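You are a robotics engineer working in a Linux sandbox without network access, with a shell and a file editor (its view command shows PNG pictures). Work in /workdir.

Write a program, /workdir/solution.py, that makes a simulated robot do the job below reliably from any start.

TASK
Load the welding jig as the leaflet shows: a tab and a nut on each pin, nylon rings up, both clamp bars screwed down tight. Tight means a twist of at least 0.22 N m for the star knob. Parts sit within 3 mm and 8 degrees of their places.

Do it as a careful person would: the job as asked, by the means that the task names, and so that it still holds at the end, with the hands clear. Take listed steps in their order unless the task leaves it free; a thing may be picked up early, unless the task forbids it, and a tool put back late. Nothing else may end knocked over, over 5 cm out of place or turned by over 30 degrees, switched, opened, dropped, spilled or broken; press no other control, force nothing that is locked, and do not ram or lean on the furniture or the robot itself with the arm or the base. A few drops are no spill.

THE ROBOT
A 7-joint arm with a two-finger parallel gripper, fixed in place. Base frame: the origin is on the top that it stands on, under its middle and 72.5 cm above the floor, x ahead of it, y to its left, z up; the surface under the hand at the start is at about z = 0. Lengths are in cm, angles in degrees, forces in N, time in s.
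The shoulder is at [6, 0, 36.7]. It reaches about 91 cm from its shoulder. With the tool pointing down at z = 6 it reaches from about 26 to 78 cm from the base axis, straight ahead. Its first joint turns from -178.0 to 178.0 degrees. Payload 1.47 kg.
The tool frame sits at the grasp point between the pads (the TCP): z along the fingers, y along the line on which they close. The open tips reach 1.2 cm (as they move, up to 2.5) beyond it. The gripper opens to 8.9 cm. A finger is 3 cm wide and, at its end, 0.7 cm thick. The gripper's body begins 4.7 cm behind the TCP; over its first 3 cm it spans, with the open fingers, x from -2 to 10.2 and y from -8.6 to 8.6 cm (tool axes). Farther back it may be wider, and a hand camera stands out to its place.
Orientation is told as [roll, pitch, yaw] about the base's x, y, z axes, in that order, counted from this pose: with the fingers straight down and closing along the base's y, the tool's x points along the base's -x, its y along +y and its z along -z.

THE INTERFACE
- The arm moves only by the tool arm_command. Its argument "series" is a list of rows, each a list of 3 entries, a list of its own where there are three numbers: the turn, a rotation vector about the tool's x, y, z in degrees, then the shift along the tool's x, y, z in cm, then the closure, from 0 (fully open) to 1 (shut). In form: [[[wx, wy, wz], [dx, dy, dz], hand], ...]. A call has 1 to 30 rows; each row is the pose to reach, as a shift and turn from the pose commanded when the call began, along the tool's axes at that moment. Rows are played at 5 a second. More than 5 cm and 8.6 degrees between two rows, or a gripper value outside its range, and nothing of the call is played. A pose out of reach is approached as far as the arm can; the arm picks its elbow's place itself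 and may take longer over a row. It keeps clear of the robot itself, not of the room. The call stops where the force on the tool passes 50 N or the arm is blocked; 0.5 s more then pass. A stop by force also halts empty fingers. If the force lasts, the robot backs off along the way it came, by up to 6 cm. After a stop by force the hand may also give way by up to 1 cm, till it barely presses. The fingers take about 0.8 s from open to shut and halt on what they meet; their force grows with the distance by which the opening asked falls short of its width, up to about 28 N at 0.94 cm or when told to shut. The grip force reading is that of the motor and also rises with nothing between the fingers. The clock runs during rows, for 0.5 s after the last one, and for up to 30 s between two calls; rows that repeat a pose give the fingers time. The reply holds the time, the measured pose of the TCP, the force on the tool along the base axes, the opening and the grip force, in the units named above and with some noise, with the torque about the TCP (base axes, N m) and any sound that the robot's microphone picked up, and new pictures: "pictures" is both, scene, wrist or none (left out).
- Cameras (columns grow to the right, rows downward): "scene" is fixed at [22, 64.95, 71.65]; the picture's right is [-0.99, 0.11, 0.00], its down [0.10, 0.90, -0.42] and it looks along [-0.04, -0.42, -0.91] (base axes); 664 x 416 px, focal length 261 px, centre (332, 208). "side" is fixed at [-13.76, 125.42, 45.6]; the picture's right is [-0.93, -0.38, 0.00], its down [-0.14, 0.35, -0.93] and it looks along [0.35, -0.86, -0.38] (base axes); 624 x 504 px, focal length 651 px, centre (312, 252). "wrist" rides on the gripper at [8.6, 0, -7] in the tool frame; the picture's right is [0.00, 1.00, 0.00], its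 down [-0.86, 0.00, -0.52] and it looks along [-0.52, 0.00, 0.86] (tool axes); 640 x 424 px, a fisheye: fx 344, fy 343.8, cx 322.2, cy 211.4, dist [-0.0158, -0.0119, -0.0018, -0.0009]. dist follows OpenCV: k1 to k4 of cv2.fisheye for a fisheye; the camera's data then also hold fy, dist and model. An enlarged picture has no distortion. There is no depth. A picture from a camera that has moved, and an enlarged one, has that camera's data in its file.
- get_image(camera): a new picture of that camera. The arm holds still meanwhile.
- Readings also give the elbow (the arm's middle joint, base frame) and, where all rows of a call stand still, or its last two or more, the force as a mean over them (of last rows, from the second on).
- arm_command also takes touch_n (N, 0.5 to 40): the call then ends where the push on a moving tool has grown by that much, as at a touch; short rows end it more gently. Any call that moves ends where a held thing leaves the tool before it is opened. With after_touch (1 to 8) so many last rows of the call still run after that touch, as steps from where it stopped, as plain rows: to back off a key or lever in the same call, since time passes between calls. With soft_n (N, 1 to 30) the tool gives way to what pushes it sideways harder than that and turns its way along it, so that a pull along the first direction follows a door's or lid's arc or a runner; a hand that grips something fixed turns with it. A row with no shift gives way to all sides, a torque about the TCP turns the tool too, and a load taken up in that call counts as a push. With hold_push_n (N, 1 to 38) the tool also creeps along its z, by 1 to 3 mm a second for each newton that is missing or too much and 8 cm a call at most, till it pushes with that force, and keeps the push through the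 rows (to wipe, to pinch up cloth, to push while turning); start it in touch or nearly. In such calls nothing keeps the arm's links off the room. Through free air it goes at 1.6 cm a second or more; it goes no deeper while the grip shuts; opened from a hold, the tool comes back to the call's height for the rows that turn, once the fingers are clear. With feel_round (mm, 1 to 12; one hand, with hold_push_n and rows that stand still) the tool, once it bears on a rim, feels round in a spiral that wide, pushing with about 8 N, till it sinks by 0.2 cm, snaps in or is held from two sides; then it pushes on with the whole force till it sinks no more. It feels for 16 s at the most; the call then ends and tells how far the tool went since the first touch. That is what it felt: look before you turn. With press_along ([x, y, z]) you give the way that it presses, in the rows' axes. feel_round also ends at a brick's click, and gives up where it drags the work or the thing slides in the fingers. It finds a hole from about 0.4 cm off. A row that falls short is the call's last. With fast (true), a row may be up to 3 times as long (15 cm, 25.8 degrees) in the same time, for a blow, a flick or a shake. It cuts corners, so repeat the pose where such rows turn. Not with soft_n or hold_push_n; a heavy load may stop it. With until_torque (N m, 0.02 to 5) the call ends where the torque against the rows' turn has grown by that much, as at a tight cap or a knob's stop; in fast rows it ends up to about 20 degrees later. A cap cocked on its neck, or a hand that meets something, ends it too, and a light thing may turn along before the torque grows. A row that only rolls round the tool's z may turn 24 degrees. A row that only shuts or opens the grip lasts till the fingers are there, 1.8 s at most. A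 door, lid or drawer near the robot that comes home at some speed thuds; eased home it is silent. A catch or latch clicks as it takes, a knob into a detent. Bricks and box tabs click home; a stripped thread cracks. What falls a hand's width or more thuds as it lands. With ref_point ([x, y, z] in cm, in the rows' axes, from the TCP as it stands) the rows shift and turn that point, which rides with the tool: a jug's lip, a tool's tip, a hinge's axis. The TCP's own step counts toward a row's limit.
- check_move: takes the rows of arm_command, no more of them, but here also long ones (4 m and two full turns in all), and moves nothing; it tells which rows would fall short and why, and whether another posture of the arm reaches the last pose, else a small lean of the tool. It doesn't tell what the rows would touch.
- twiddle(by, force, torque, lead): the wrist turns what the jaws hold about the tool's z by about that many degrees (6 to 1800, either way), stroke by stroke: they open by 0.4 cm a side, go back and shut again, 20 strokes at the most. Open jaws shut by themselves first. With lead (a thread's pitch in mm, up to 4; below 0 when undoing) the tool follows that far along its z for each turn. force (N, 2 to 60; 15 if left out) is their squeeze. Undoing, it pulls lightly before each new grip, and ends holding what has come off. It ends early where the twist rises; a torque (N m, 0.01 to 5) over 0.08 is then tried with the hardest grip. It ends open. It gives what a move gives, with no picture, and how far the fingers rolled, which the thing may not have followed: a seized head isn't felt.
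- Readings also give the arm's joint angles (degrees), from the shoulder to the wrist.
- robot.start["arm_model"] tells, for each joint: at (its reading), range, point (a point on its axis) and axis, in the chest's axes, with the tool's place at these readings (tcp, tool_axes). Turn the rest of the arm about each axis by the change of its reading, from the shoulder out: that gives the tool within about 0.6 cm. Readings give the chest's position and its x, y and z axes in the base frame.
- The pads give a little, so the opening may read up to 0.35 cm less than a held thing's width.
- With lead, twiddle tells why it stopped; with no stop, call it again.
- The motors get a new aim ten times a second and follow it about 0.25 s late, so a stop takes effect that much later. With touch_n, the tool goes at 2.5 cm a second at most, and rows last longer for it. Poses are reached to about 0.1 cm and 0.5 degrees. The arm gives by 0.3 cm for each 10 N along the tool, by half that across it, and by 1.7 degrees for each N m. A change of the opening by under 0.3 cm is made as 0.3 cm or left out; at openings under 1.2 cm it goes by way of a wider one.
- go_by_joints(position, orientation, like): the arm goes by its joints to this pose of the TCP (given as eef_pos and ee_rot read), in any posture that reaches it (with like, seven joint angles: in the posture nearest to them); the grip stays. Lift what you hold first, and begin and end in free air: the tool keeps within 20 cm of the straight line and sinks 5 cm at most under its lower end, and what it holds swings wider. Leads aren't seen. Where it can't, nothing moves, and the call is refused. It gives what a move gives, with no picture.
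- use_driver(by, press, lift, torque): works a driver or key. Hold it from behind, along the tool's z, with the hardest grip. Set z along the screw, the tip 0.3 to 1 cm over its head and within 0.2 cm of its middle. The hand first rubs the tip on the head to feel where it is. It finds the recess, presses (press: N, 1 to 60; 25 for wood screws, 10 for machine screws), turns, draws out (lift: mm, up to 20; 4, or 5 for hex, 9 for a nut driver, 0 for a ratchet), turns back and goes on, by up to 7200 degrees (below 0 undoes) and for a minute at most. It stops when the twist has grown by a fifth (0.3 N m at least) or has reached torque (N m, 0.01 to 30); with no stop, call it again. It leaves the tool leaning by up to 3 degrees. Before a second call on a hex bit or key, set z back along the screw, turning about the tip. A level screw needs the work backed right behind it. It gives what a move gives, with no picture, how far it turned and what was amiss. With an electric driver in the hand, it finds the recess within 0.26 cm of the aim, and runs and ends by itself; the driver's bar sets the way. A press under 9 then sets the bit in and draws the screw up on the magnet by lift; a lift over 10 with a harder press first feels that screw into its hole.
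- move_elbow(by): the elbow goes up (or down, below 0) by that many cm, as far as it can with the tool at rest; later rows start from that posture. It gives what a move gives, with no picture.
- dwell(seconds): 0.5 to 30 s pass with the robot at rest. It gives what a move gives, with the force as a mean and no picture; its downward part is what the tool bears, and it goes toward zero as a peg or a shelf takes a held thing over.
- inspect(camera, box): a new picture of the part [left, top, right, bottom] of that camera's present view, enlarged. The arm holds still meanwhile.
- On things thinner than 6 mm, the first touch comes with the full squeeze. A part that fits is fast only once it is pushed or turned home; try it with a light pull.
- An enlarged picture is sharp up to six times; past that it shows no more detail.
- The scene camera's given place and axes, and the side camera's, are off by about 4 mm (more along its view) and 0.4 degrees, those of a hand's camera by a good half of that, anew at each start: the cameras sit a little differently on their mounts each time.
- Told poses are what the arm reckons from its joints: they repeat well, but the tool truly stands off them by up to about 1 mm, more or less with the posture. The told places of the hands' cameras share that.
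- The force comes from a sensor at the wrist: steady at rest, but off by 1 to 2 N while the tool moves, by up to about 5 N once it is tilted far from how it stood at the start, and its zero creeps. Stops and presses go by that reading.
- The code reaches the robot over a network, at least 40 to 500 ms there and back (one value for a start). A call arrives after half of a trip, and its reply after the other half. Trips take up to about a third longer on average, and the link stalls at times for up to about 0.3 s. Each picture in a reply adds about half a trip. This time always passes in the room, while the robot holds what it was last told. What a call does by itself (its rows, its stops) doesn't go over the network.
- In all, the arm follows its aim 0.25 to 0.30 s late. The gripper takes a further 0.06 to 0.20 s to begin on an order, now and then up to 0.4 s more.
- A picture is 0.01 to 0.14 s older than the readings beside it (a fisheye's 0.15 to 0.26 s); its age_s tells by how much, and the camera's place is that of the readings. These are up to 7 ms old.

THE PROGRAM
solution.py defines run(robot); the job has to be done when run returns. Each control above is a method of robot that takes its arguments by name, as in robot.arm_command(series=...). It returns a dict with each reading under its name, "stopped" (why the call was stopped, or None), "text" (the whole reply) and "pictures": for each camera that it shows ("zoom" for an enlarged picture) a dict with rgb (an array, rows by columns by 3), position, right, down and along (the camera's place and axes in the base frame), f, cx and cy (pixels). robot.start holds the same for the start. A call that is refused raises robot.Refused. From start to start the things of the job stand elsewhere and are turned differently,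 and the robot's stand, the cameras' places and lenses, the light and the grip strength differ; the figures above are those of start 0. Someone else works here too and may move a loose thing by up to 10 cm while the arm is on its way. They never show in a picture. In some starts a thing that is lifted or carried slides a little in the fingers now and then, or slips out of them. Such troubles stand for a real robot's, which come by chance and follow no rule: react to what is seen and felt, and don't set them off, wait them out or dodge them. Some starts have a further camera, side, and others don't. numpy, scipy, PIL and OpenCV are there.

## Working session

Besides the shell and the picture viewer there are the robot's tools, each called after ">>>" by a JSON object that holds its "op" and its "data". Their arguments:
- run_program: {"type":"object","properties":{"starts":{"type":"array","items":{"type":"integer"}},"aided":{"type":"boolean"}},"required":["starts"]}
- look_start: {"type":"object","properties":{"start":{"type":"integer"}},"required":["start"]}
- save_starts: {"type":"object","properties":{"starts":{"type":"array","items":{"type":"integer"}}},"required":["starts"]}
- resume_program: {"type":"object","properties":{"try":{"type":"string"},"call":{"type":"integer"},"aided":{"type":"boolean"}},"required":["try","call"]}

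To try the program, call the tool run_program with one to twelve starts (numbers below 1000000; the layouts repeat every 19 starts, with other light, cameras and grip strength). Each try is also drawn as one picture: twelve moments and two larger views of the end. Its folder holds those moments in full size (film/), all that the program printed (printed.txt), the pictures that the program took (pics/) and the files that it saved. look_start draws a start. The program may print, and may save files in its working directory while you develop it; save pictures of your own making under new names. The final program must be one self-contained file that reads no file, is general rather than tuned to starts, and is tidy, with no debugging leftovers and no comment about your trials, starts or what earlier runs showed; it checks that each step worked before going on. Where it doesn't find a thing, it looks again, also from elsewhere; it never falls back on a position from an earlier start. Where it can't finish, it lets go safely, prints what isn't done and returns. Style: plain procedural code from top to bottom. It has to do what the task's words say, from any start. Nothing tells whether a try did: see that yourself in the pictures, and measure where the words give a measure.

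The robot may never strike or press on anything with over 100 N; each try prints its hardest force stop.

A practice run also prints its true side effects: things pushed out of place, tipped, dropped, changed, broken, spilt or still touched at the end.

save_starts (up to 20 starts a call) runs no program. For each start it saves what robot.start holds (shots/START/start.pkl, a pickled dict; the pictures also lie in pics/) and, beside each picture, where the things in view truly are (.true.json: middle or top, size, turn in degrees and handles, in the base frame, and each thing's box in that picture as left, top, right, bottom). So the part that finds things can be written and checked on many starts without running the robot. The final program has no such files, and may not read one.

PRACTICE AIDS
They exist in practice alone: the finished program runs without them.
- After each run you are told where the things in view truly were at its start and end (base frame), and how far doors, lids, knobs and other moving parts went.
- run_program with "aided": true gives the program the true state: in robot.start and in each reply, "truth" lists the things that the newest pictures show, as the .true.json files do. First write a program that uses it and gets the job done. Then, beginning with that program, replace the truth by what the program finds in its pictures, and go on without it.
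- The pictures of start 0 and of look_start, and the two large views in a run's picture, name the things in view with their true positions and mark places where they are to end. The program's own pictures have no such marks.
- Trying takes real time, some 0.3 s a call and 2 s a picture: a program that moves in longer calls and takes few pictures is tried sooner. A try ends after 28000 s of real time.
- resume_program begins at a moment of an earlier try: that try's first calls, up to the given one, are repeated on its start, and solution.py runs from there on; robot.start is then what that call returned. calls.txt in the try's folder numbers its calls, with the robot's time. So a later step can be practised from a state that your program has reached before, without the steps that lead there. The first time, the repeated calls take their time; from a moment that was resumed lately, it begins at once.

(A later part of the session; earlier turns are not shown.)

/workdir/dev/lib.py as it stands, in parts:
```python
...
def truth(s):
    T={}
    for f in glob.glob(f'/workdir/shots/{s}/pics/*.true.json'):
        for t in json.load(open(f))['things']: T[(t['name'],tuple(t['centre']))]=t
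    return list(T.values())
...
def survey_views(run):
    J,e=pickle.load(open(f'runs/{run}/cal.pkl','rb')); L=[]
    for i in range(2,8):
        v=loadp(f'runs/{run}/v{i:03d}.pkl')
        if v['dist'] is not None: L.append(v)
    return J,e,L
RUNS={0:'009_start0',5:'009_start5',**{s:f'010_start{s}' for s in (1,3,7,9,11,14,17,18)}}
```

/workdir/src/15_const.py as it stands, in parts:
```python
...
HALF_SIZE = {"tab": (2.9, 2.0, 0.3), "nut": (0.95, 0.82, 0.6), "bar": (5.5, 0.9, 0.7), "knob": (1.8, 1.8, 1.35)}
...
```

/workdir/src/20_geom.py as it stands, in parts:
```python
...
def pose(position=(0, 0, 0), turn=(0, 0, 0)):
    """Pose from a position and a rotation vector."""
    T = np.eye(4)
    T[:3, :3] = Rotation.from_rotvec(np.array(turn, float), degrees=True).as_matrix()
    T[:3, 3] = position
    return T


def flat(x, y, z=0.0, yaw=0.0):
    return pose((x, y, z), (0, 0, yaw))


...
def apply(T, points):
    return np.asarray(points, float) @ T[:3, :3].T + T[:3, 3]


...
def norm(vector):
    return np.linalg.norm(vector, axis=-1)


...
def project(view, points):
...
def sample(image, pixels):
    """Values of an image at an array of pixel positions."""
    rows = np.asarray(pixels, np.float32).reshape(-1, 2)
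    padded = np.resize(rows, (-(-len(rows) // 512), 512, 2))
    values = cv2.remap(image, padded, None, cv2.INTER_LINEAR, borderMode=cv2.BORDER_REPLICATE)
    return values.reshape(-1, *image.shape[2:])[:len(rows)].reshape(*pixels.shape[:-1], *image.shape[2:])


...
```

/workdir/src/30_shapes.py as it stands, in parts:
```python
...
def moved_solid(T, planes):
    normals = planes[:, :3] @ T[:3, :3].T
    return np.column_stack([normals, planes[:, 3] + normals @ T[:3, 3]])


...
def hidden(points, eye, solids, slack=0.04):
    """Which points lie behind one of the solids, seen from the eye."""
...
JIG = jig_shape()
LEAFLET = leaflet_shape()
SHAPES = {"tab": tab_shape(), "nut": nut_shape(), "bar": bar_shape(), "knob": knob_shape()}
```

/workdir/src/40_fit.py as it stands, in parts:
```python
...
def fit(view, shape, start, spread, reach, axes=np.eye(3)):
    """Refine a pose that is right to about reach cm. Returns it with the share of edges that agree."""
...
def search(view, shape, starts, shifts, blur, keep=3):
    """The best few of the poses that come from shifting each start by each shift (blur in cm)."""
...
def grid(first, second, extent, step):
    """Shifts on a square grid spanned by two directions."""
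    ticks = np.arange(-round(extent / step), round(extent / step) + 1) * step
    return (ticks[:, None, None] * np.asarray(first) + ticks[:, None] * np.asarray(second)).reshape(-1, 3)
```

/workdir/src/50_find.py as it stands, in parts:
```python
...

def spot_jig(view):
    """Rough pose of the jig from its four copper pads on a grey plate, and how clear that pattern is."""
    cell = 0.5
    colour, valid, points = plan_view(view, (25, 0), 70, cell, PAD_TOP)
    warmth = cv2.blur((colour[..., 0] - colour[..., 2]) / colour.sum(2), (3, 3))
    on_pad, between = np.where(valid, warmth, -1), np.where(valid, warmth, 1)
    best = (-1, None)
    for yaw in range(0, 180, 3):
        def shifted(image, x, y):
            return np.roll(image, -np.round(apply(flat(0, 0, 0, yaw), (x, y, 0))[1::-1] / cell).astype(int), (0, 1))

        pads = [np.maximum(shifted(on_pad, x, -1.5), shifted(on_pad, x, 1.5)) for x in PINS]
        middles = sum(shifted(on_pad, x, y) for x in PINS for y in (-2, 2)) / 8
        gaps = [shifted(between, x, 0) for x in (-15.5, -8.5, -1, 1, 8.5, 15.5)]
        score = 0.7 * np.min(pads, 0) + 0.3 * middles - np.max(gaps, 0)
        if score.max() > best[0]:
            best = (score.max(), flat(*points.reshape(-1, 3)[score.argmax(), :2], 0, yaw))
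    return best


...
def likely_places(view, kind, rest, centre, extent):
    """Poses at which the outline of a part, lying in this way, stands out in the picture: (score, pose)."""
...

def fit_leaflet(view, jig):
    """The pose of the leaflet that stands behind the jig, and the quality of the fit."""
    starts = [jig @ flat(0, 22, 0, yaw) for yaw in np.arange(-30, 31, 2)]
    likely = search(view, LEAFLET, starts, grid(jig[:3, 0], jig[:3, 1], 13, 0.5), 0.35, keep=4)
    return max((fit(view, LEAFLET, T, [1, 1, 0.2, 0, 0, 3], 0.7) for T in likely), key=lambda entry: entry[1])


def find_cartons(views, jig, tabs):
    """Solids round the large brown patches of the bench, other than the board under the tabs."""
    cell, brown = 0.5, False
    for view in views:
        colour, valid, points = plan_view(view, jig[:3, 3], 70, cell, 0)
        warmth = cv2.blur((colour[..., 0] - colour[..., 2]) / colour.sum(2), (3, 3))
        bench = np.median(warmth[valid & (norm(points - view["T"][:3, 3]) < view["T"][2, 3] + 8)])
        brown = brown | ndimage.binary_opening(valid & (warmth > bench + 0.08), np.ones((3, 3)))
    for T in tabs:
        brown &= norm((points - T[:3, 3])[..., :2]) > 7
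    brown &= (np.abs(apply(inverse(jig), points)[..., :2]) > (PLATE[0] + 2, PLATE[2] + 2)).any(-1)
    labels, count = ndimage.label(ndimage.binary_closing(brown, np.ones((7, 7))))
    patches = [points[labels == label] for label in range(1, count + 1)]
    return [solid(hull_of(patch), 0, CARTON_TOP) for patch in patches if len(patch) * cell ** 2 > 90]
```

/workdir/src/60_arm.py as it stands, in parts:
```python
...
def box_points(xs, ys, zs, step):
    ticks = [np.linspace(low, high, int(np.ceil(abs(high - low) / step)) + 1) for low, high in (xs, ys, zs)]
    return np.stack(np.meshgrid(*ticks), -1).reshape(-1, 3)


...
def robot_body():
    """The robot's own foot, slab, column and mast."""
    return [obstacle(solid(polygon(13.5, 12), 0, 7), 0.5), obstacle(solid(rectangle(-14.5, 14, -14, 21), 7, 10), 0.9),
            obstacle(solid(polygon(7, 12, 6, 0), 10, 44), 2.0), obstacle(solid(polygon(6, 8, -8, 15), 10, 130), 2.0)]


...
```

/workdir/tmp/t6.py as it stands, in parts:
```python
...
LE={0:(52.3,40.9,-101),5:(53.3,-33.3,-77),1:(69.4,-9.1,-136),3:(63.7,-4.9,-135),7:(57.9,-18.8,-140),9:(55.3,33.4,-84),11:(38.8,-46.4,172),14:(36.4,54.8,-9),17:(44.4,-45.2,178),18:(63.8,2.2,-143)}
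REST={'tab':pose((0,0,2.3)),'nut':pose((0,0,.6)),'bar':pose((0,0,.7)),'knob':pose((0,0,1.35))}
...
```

View /workdir/tmp/m.png

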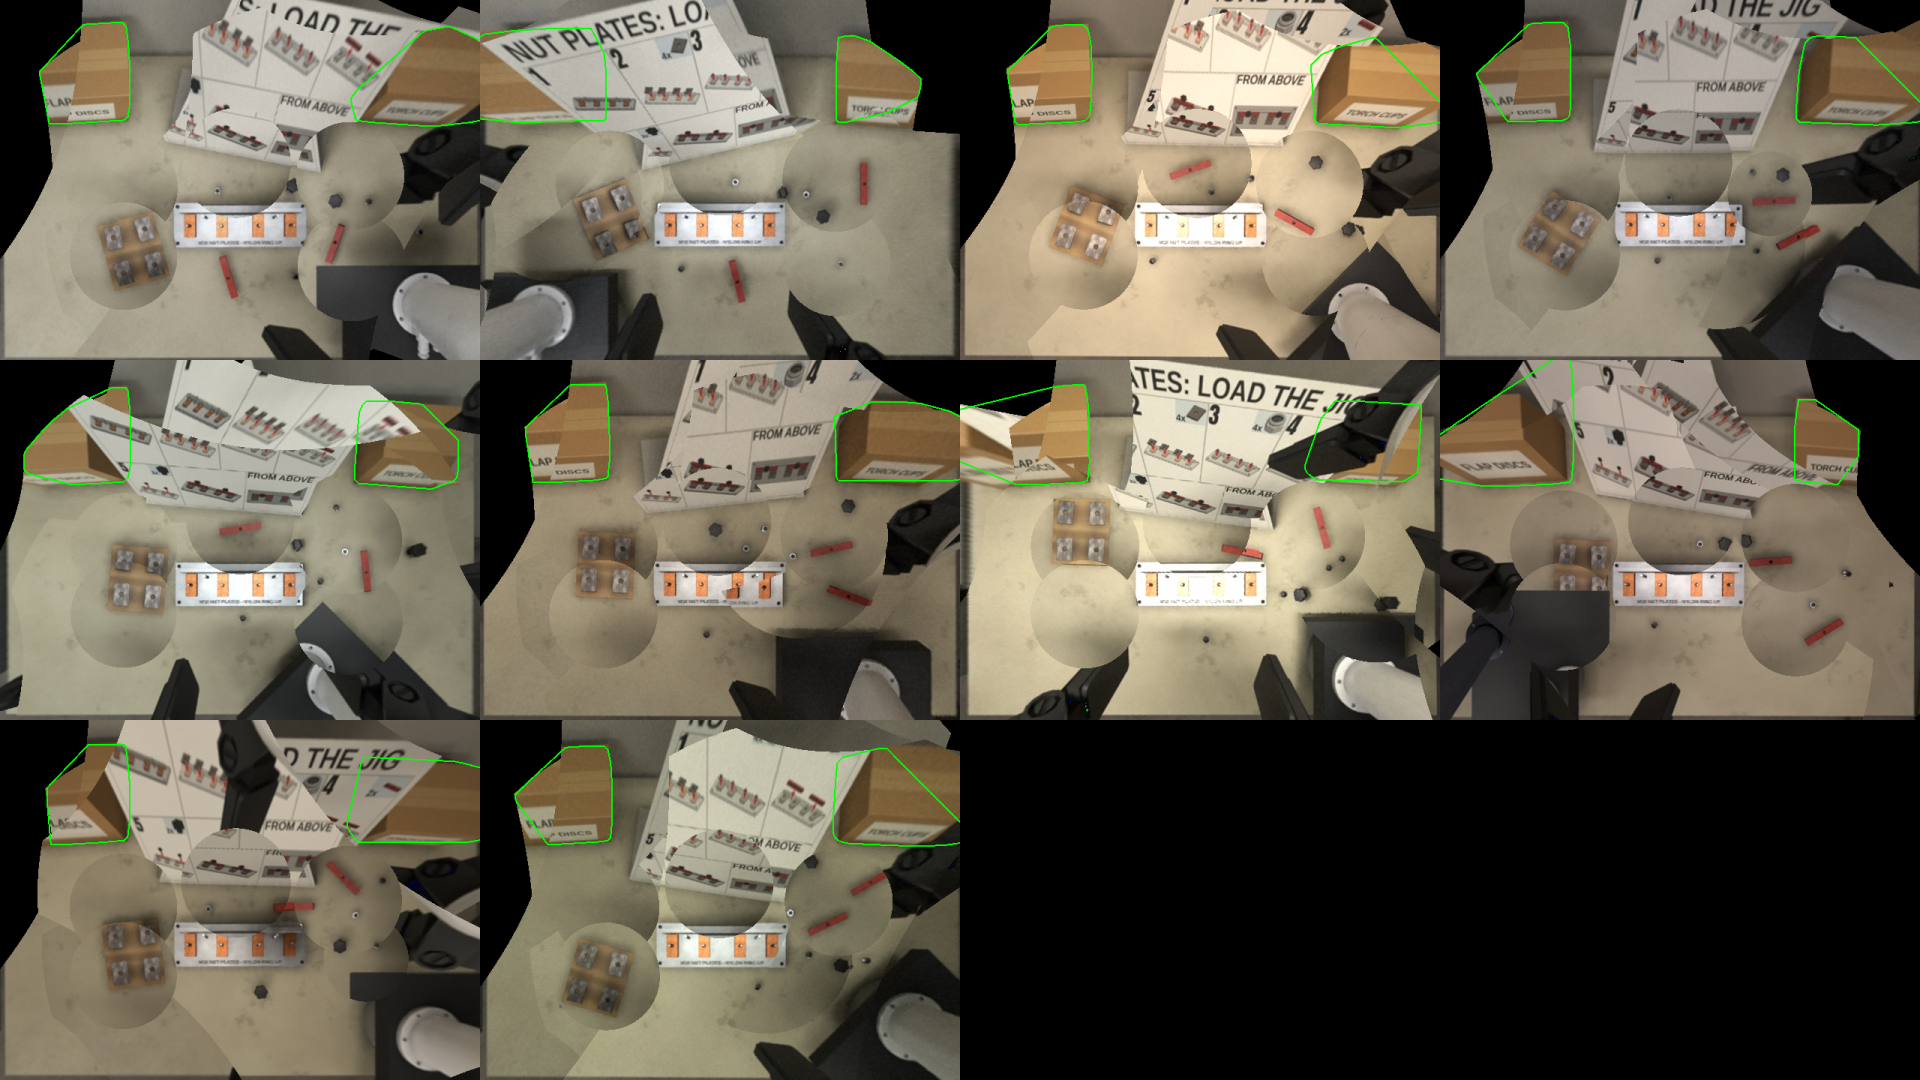

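```bash
cd /workdir && python3 - <<'E'
p='src/50_find.py'; s=open(p).read()
s=s.replace('''def spot_jig(view):''','''def warmth_of(colour):
    return (colour[..., 0] - colour[..., 2]) / colour.sum(-1)


def is_red(colour):
    return colour @ (1, -2, 1) > 0.09 * colour.sum(-1)


def spot_jig(view):''')
s=s.replace('cv2.blur((colour[..., 0] - colour[..., 2]) / colour.sum(2), (3, 3))','cv2.blur(warmth_of(colour), (3, 3))')
s=s.replace('valid & (warmth > bench + 0.08), np','valid & (warmth > bench + 0.08) & ~is_red(colour), np')
a=s.index('def fit_leaflet')
s=s[:a]+'''def has_colour_of(view, kind, T):
    """Bars are red, knobs are black, tabs and nuts are grey."""
    x, y, z = 0.6 * np.array(HALF_SIZE[kind])
    colour = np.median(sample(view["rgb"], project(view, apply(T, box_points((-x, x), (-y, y), (z, z), 0.4)))), 0) + 4.0
    if kind == "bar" or is_red(colour):
        return kind == "bar" and is_red(colour)
    if kind == "knob":
        return colour.sum() < 0.55 * np.percentile(view["rgb"][::8, ::8].sum(2), 75)
    return kind == "nut" or warmth_of(colour) < 0.23


def fit_part(view, kind, guesses, extent):
    """The best fit of a resting part within extent of the guessed poses, and its quality."""
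    step = max(0.06, extent / 12)
    likely = search(view, SHAPES[kind], guesses, grid((1, 0, 0), (0, 1, 0), extent, step), step, keep=4)
    fits = [fit(view, SHAPES[kind], T, [0.5, 0.5, 0, 0, 0, 8], 2.5 * step) for T in likely]
    return max(fits, key=lambda entry: entry[1], default=(guesses[0], 0.0))


'''+s[a:]
open(p,'w').write(s)
E
cat > tmp/t7.py <<'E'
exec(open('tmp/t6.py').read().split('for s in RUNS')[0])
for s in RUNS:
    J,e,L=survey_views(RUNS[s]); T=flat(LE[s][0],LE[s][1],0,LE[s][2])@pose((0,-9.65,0))
    tr=truth(s); t0=time.time()
    sol=[moved_solid(J,p) for p in JIG['solids']]+[moved_solid(T,LEAFLET['solids'][0])]+[o['planes'] for o in robot_body()]
    sol+=find_cartons(L,J,[flat(*t['centre']) for t in truth(s) if 'tab' in t['name']])
    for kind in REST:
        line_=[]
        for v in (L[0],L[2],L[4]):
            v['T']=v['told']@e
            c=likely_places(v,kind,REST[kind],v['T'][:3,3],36)
            c.sort(key=lambda e:-e[0]); P=np.array([T_[:3,3] for _,T_ in c])
            ok=~hidden(P,v['T'][:3,3],sol+v['blocks'],-0.3)
            good=[];bad=[]
            for (sc,T_),o in zip(c,ok):
                if not o or sc<.25: continue
                d,t=min(((norm(T_[:2,3]-t['centre'][:2]),t) for t in tr),key=lambda e:e[0])
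                col=has_colour_of(v,kind,T_)
                if d<1 and kind in t['name']: good.append('%d/%d%s'%(sc*100,100*fit(v,SHAPES[kind],T_,[.5,.5,0,0,0,8],.3)[1],'' if col else '!'))
                elif col and d>(5.5 if 'bar' in t['name'] else 4.5 if 'tab' in t['name'] else 2.5): bad.append((int(100*fit(v,SHAPES[kind],T_,[.5,.5,0,0,0,8],.3)[1]),int(sc*100)))
            line_.append('%s | %s (%d)'%(' '.join(good),' '.join('%d/%d'%b[::-1] for b in sorted(bad)[::-1][:2]),len(bad)))
        print(s,kind,*line_,sep='   ')
E
python3 tmp/t7.py
```

```text
0   tab   53/57 | 44/42 49/40 (12)   63/56 58/55 56/52 55/54 | 28/39 28/35 (8)    | 36/45 40/43 (5)
0   nut   69/45 65/50 | 29/27 39/24 (2)   67/47 | 27/26 31/25 (10)   71/53 60/32 52/44 37/54 | 33/24 28/19 (3)
0   bar   79/81 78/67 |  (0)   76/71 |  (0)   82/82 79/67 |  (0)
0   knob   74/75 | 27/17 (1)    |  (0)   78/73 |  (0)
5   tab   63/56 61/50 55/50 41/49 | 44/43 37/40 (8)   67/63 57/53 48/43 43/43 | 34/37 46/31 (8)    | 32/39 39/28 (4)
5   nut   69/54 68/51 67/47 65/54 | 27/22 30/21 (3)   64/49 | 26/16 26/16 (4)   70/49 53/36 | 25/18 27/16 (3)
5   bar   76/72 |  (0)   72/75 |  (0)   83/71 82/81 |  (0)
5   knob   70/69 68/67 |  (0)    | 27/17 (1)   80/74 |  (0)
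1   tab    | 46/38 42/36 (9)   72/59 65/67 64/57 53/56 | 31/39 31/37 (4)    | 25/18 27/14 (2)
1   nut   68/53 64/51 63/46 | 33/23 27/23 (6)   70/61 69/53 65/52 | 29/26 35/25 (7)   66/49 58/50 | 36/29 33/27 (7)
1   bar   83/76 83/84 |  (0)    |  (0)   82/67 |  (0)
1   knob   68/56 |  (0)    |  (0)   81/76 70/69 | 38/30 (1)
3   tab    | 47/44 48/40 (9)   64/52 62/55 62/57 61/54 | 30/43 50/39 (7)    | 36/61 25/36 (3)
3   nut   70/50 58/37 51/47 | 30/21 33/20 (3)   64/50 58/45 | 30/24 28/21 (6)   73/52 68/53 |  (0)
3   bar   80/67 | 40/37 (1)    |  (0)   82/70 81/63 |  (0)
3   knob    | 28/19 (1)    |  (0)   69/70 62/56 |  (0)
7   tab   72/63 67/61 65/56 63/63 | 50/44 44/42 (8)   68/56 61/56 59/54 58/59 | 30/44 39/43 (9)    | 38/45 26/33 (7)
7   nut   72/55 72/50 69/46 62/58 | 39/26 30/25 (7)   30/52 | 33/27 37/25 (8)   70/52 63/54 52/41 | 37/29 29/25 (3)
7   bar   83/82 82/83 |  (0)    |  (0)   81/71 |  (0)
7   knob   78/77 |  (0)    |  (0)   72/69 |  (0)
9   tab    | 46/45 49/41 (14)   60/55 55/50 52/44 50/40 | 30/39 41/38 (7)    | 38/42 27/21 (2)
9   nut   68/50 67/46 64/49 | 33/21 26/21 (3)   66/54 | 32/27 28/24 (7)   65/50 | 30/22 (1)
9   bar   52/50 |  (0)    |  (0)   79/69 40/82 |  (0)
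9   knob   78/77 | 26/21 (1)    |  (0)    | 26/23 (1)
11   tab   67/56 65/60 | 40/40 29/33 (15)   64/59 62/57 61/55 61/50 | 34/39 32/39 (10)    | 47/38 35/27 (3)
11   nut   72/50 68/48 66/56 | 42/22 25/11 (2)   67/62 | 29/25 28/25 (8)   63/45 49/40 48/45 | 27/24 (1)
11   bar   81/79 66/86 |  (0)    |  (0)   81/79 |  (0)
11   knob   70/75 | 26/13 (1)    | 26/17 (1)   69/69 44/83 |  (0)
14   tab   57/54 47/48 | 48/46 36/42 (12)   63/55 61/59 56/54 49/46 | 28/38 50/33 (9)    | 45/37 26/28 (9)
14   nut   71/48 69/54 | 34/27 31/27 (12)   70/54 | 37/24 36/23 (11)   72/55 51/43 | 28/32 42/29 (6)
14   bar    |  (0)    |  (0)   84/74 82/84 |  (0)
14   knob   78/80 |  (0)    |  (0)   75/79 68/67 |  (0)
17   tab   63/54 61/60 40/52 | 41/41 29/40 (11)   68/63 62/56 61/57 56/50 | 32/41 35/40 (15)    | 35/53 37/44 (13)
17   nut   66/54 66/51 | 42/25 26/15 (2)   64/42 | 36/25 28/25 (17)   66/45 64/50 28/26 | 38/29 29/24 (4)
17   bar   76/68 73/74 |  (0)    |  (0)   72/82 |  (0)
17   knob   81/78 |  (0)    | 36/19 (1)   81/82 68/69 |  (0)
18   tab    | 47/44 48/40 (7)   61/54 60/52 58/54 55/49 | 27/40 30/38 (7)    | 35/55 25/21 (3)
18   nut   70/48 66/49 63/51 | 30/21 25/18 (2)    | 27/24 27/22 (2)   66/43 64/46 45/48 38/47 | 25/19 (1)
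18   bar    | 35/36 (1)    |  (0)   80/77 72/64 |  (0)
18   knob   67/65 |  (0)    |  (0)   78/65 69/67 | 27/21 (1)
```

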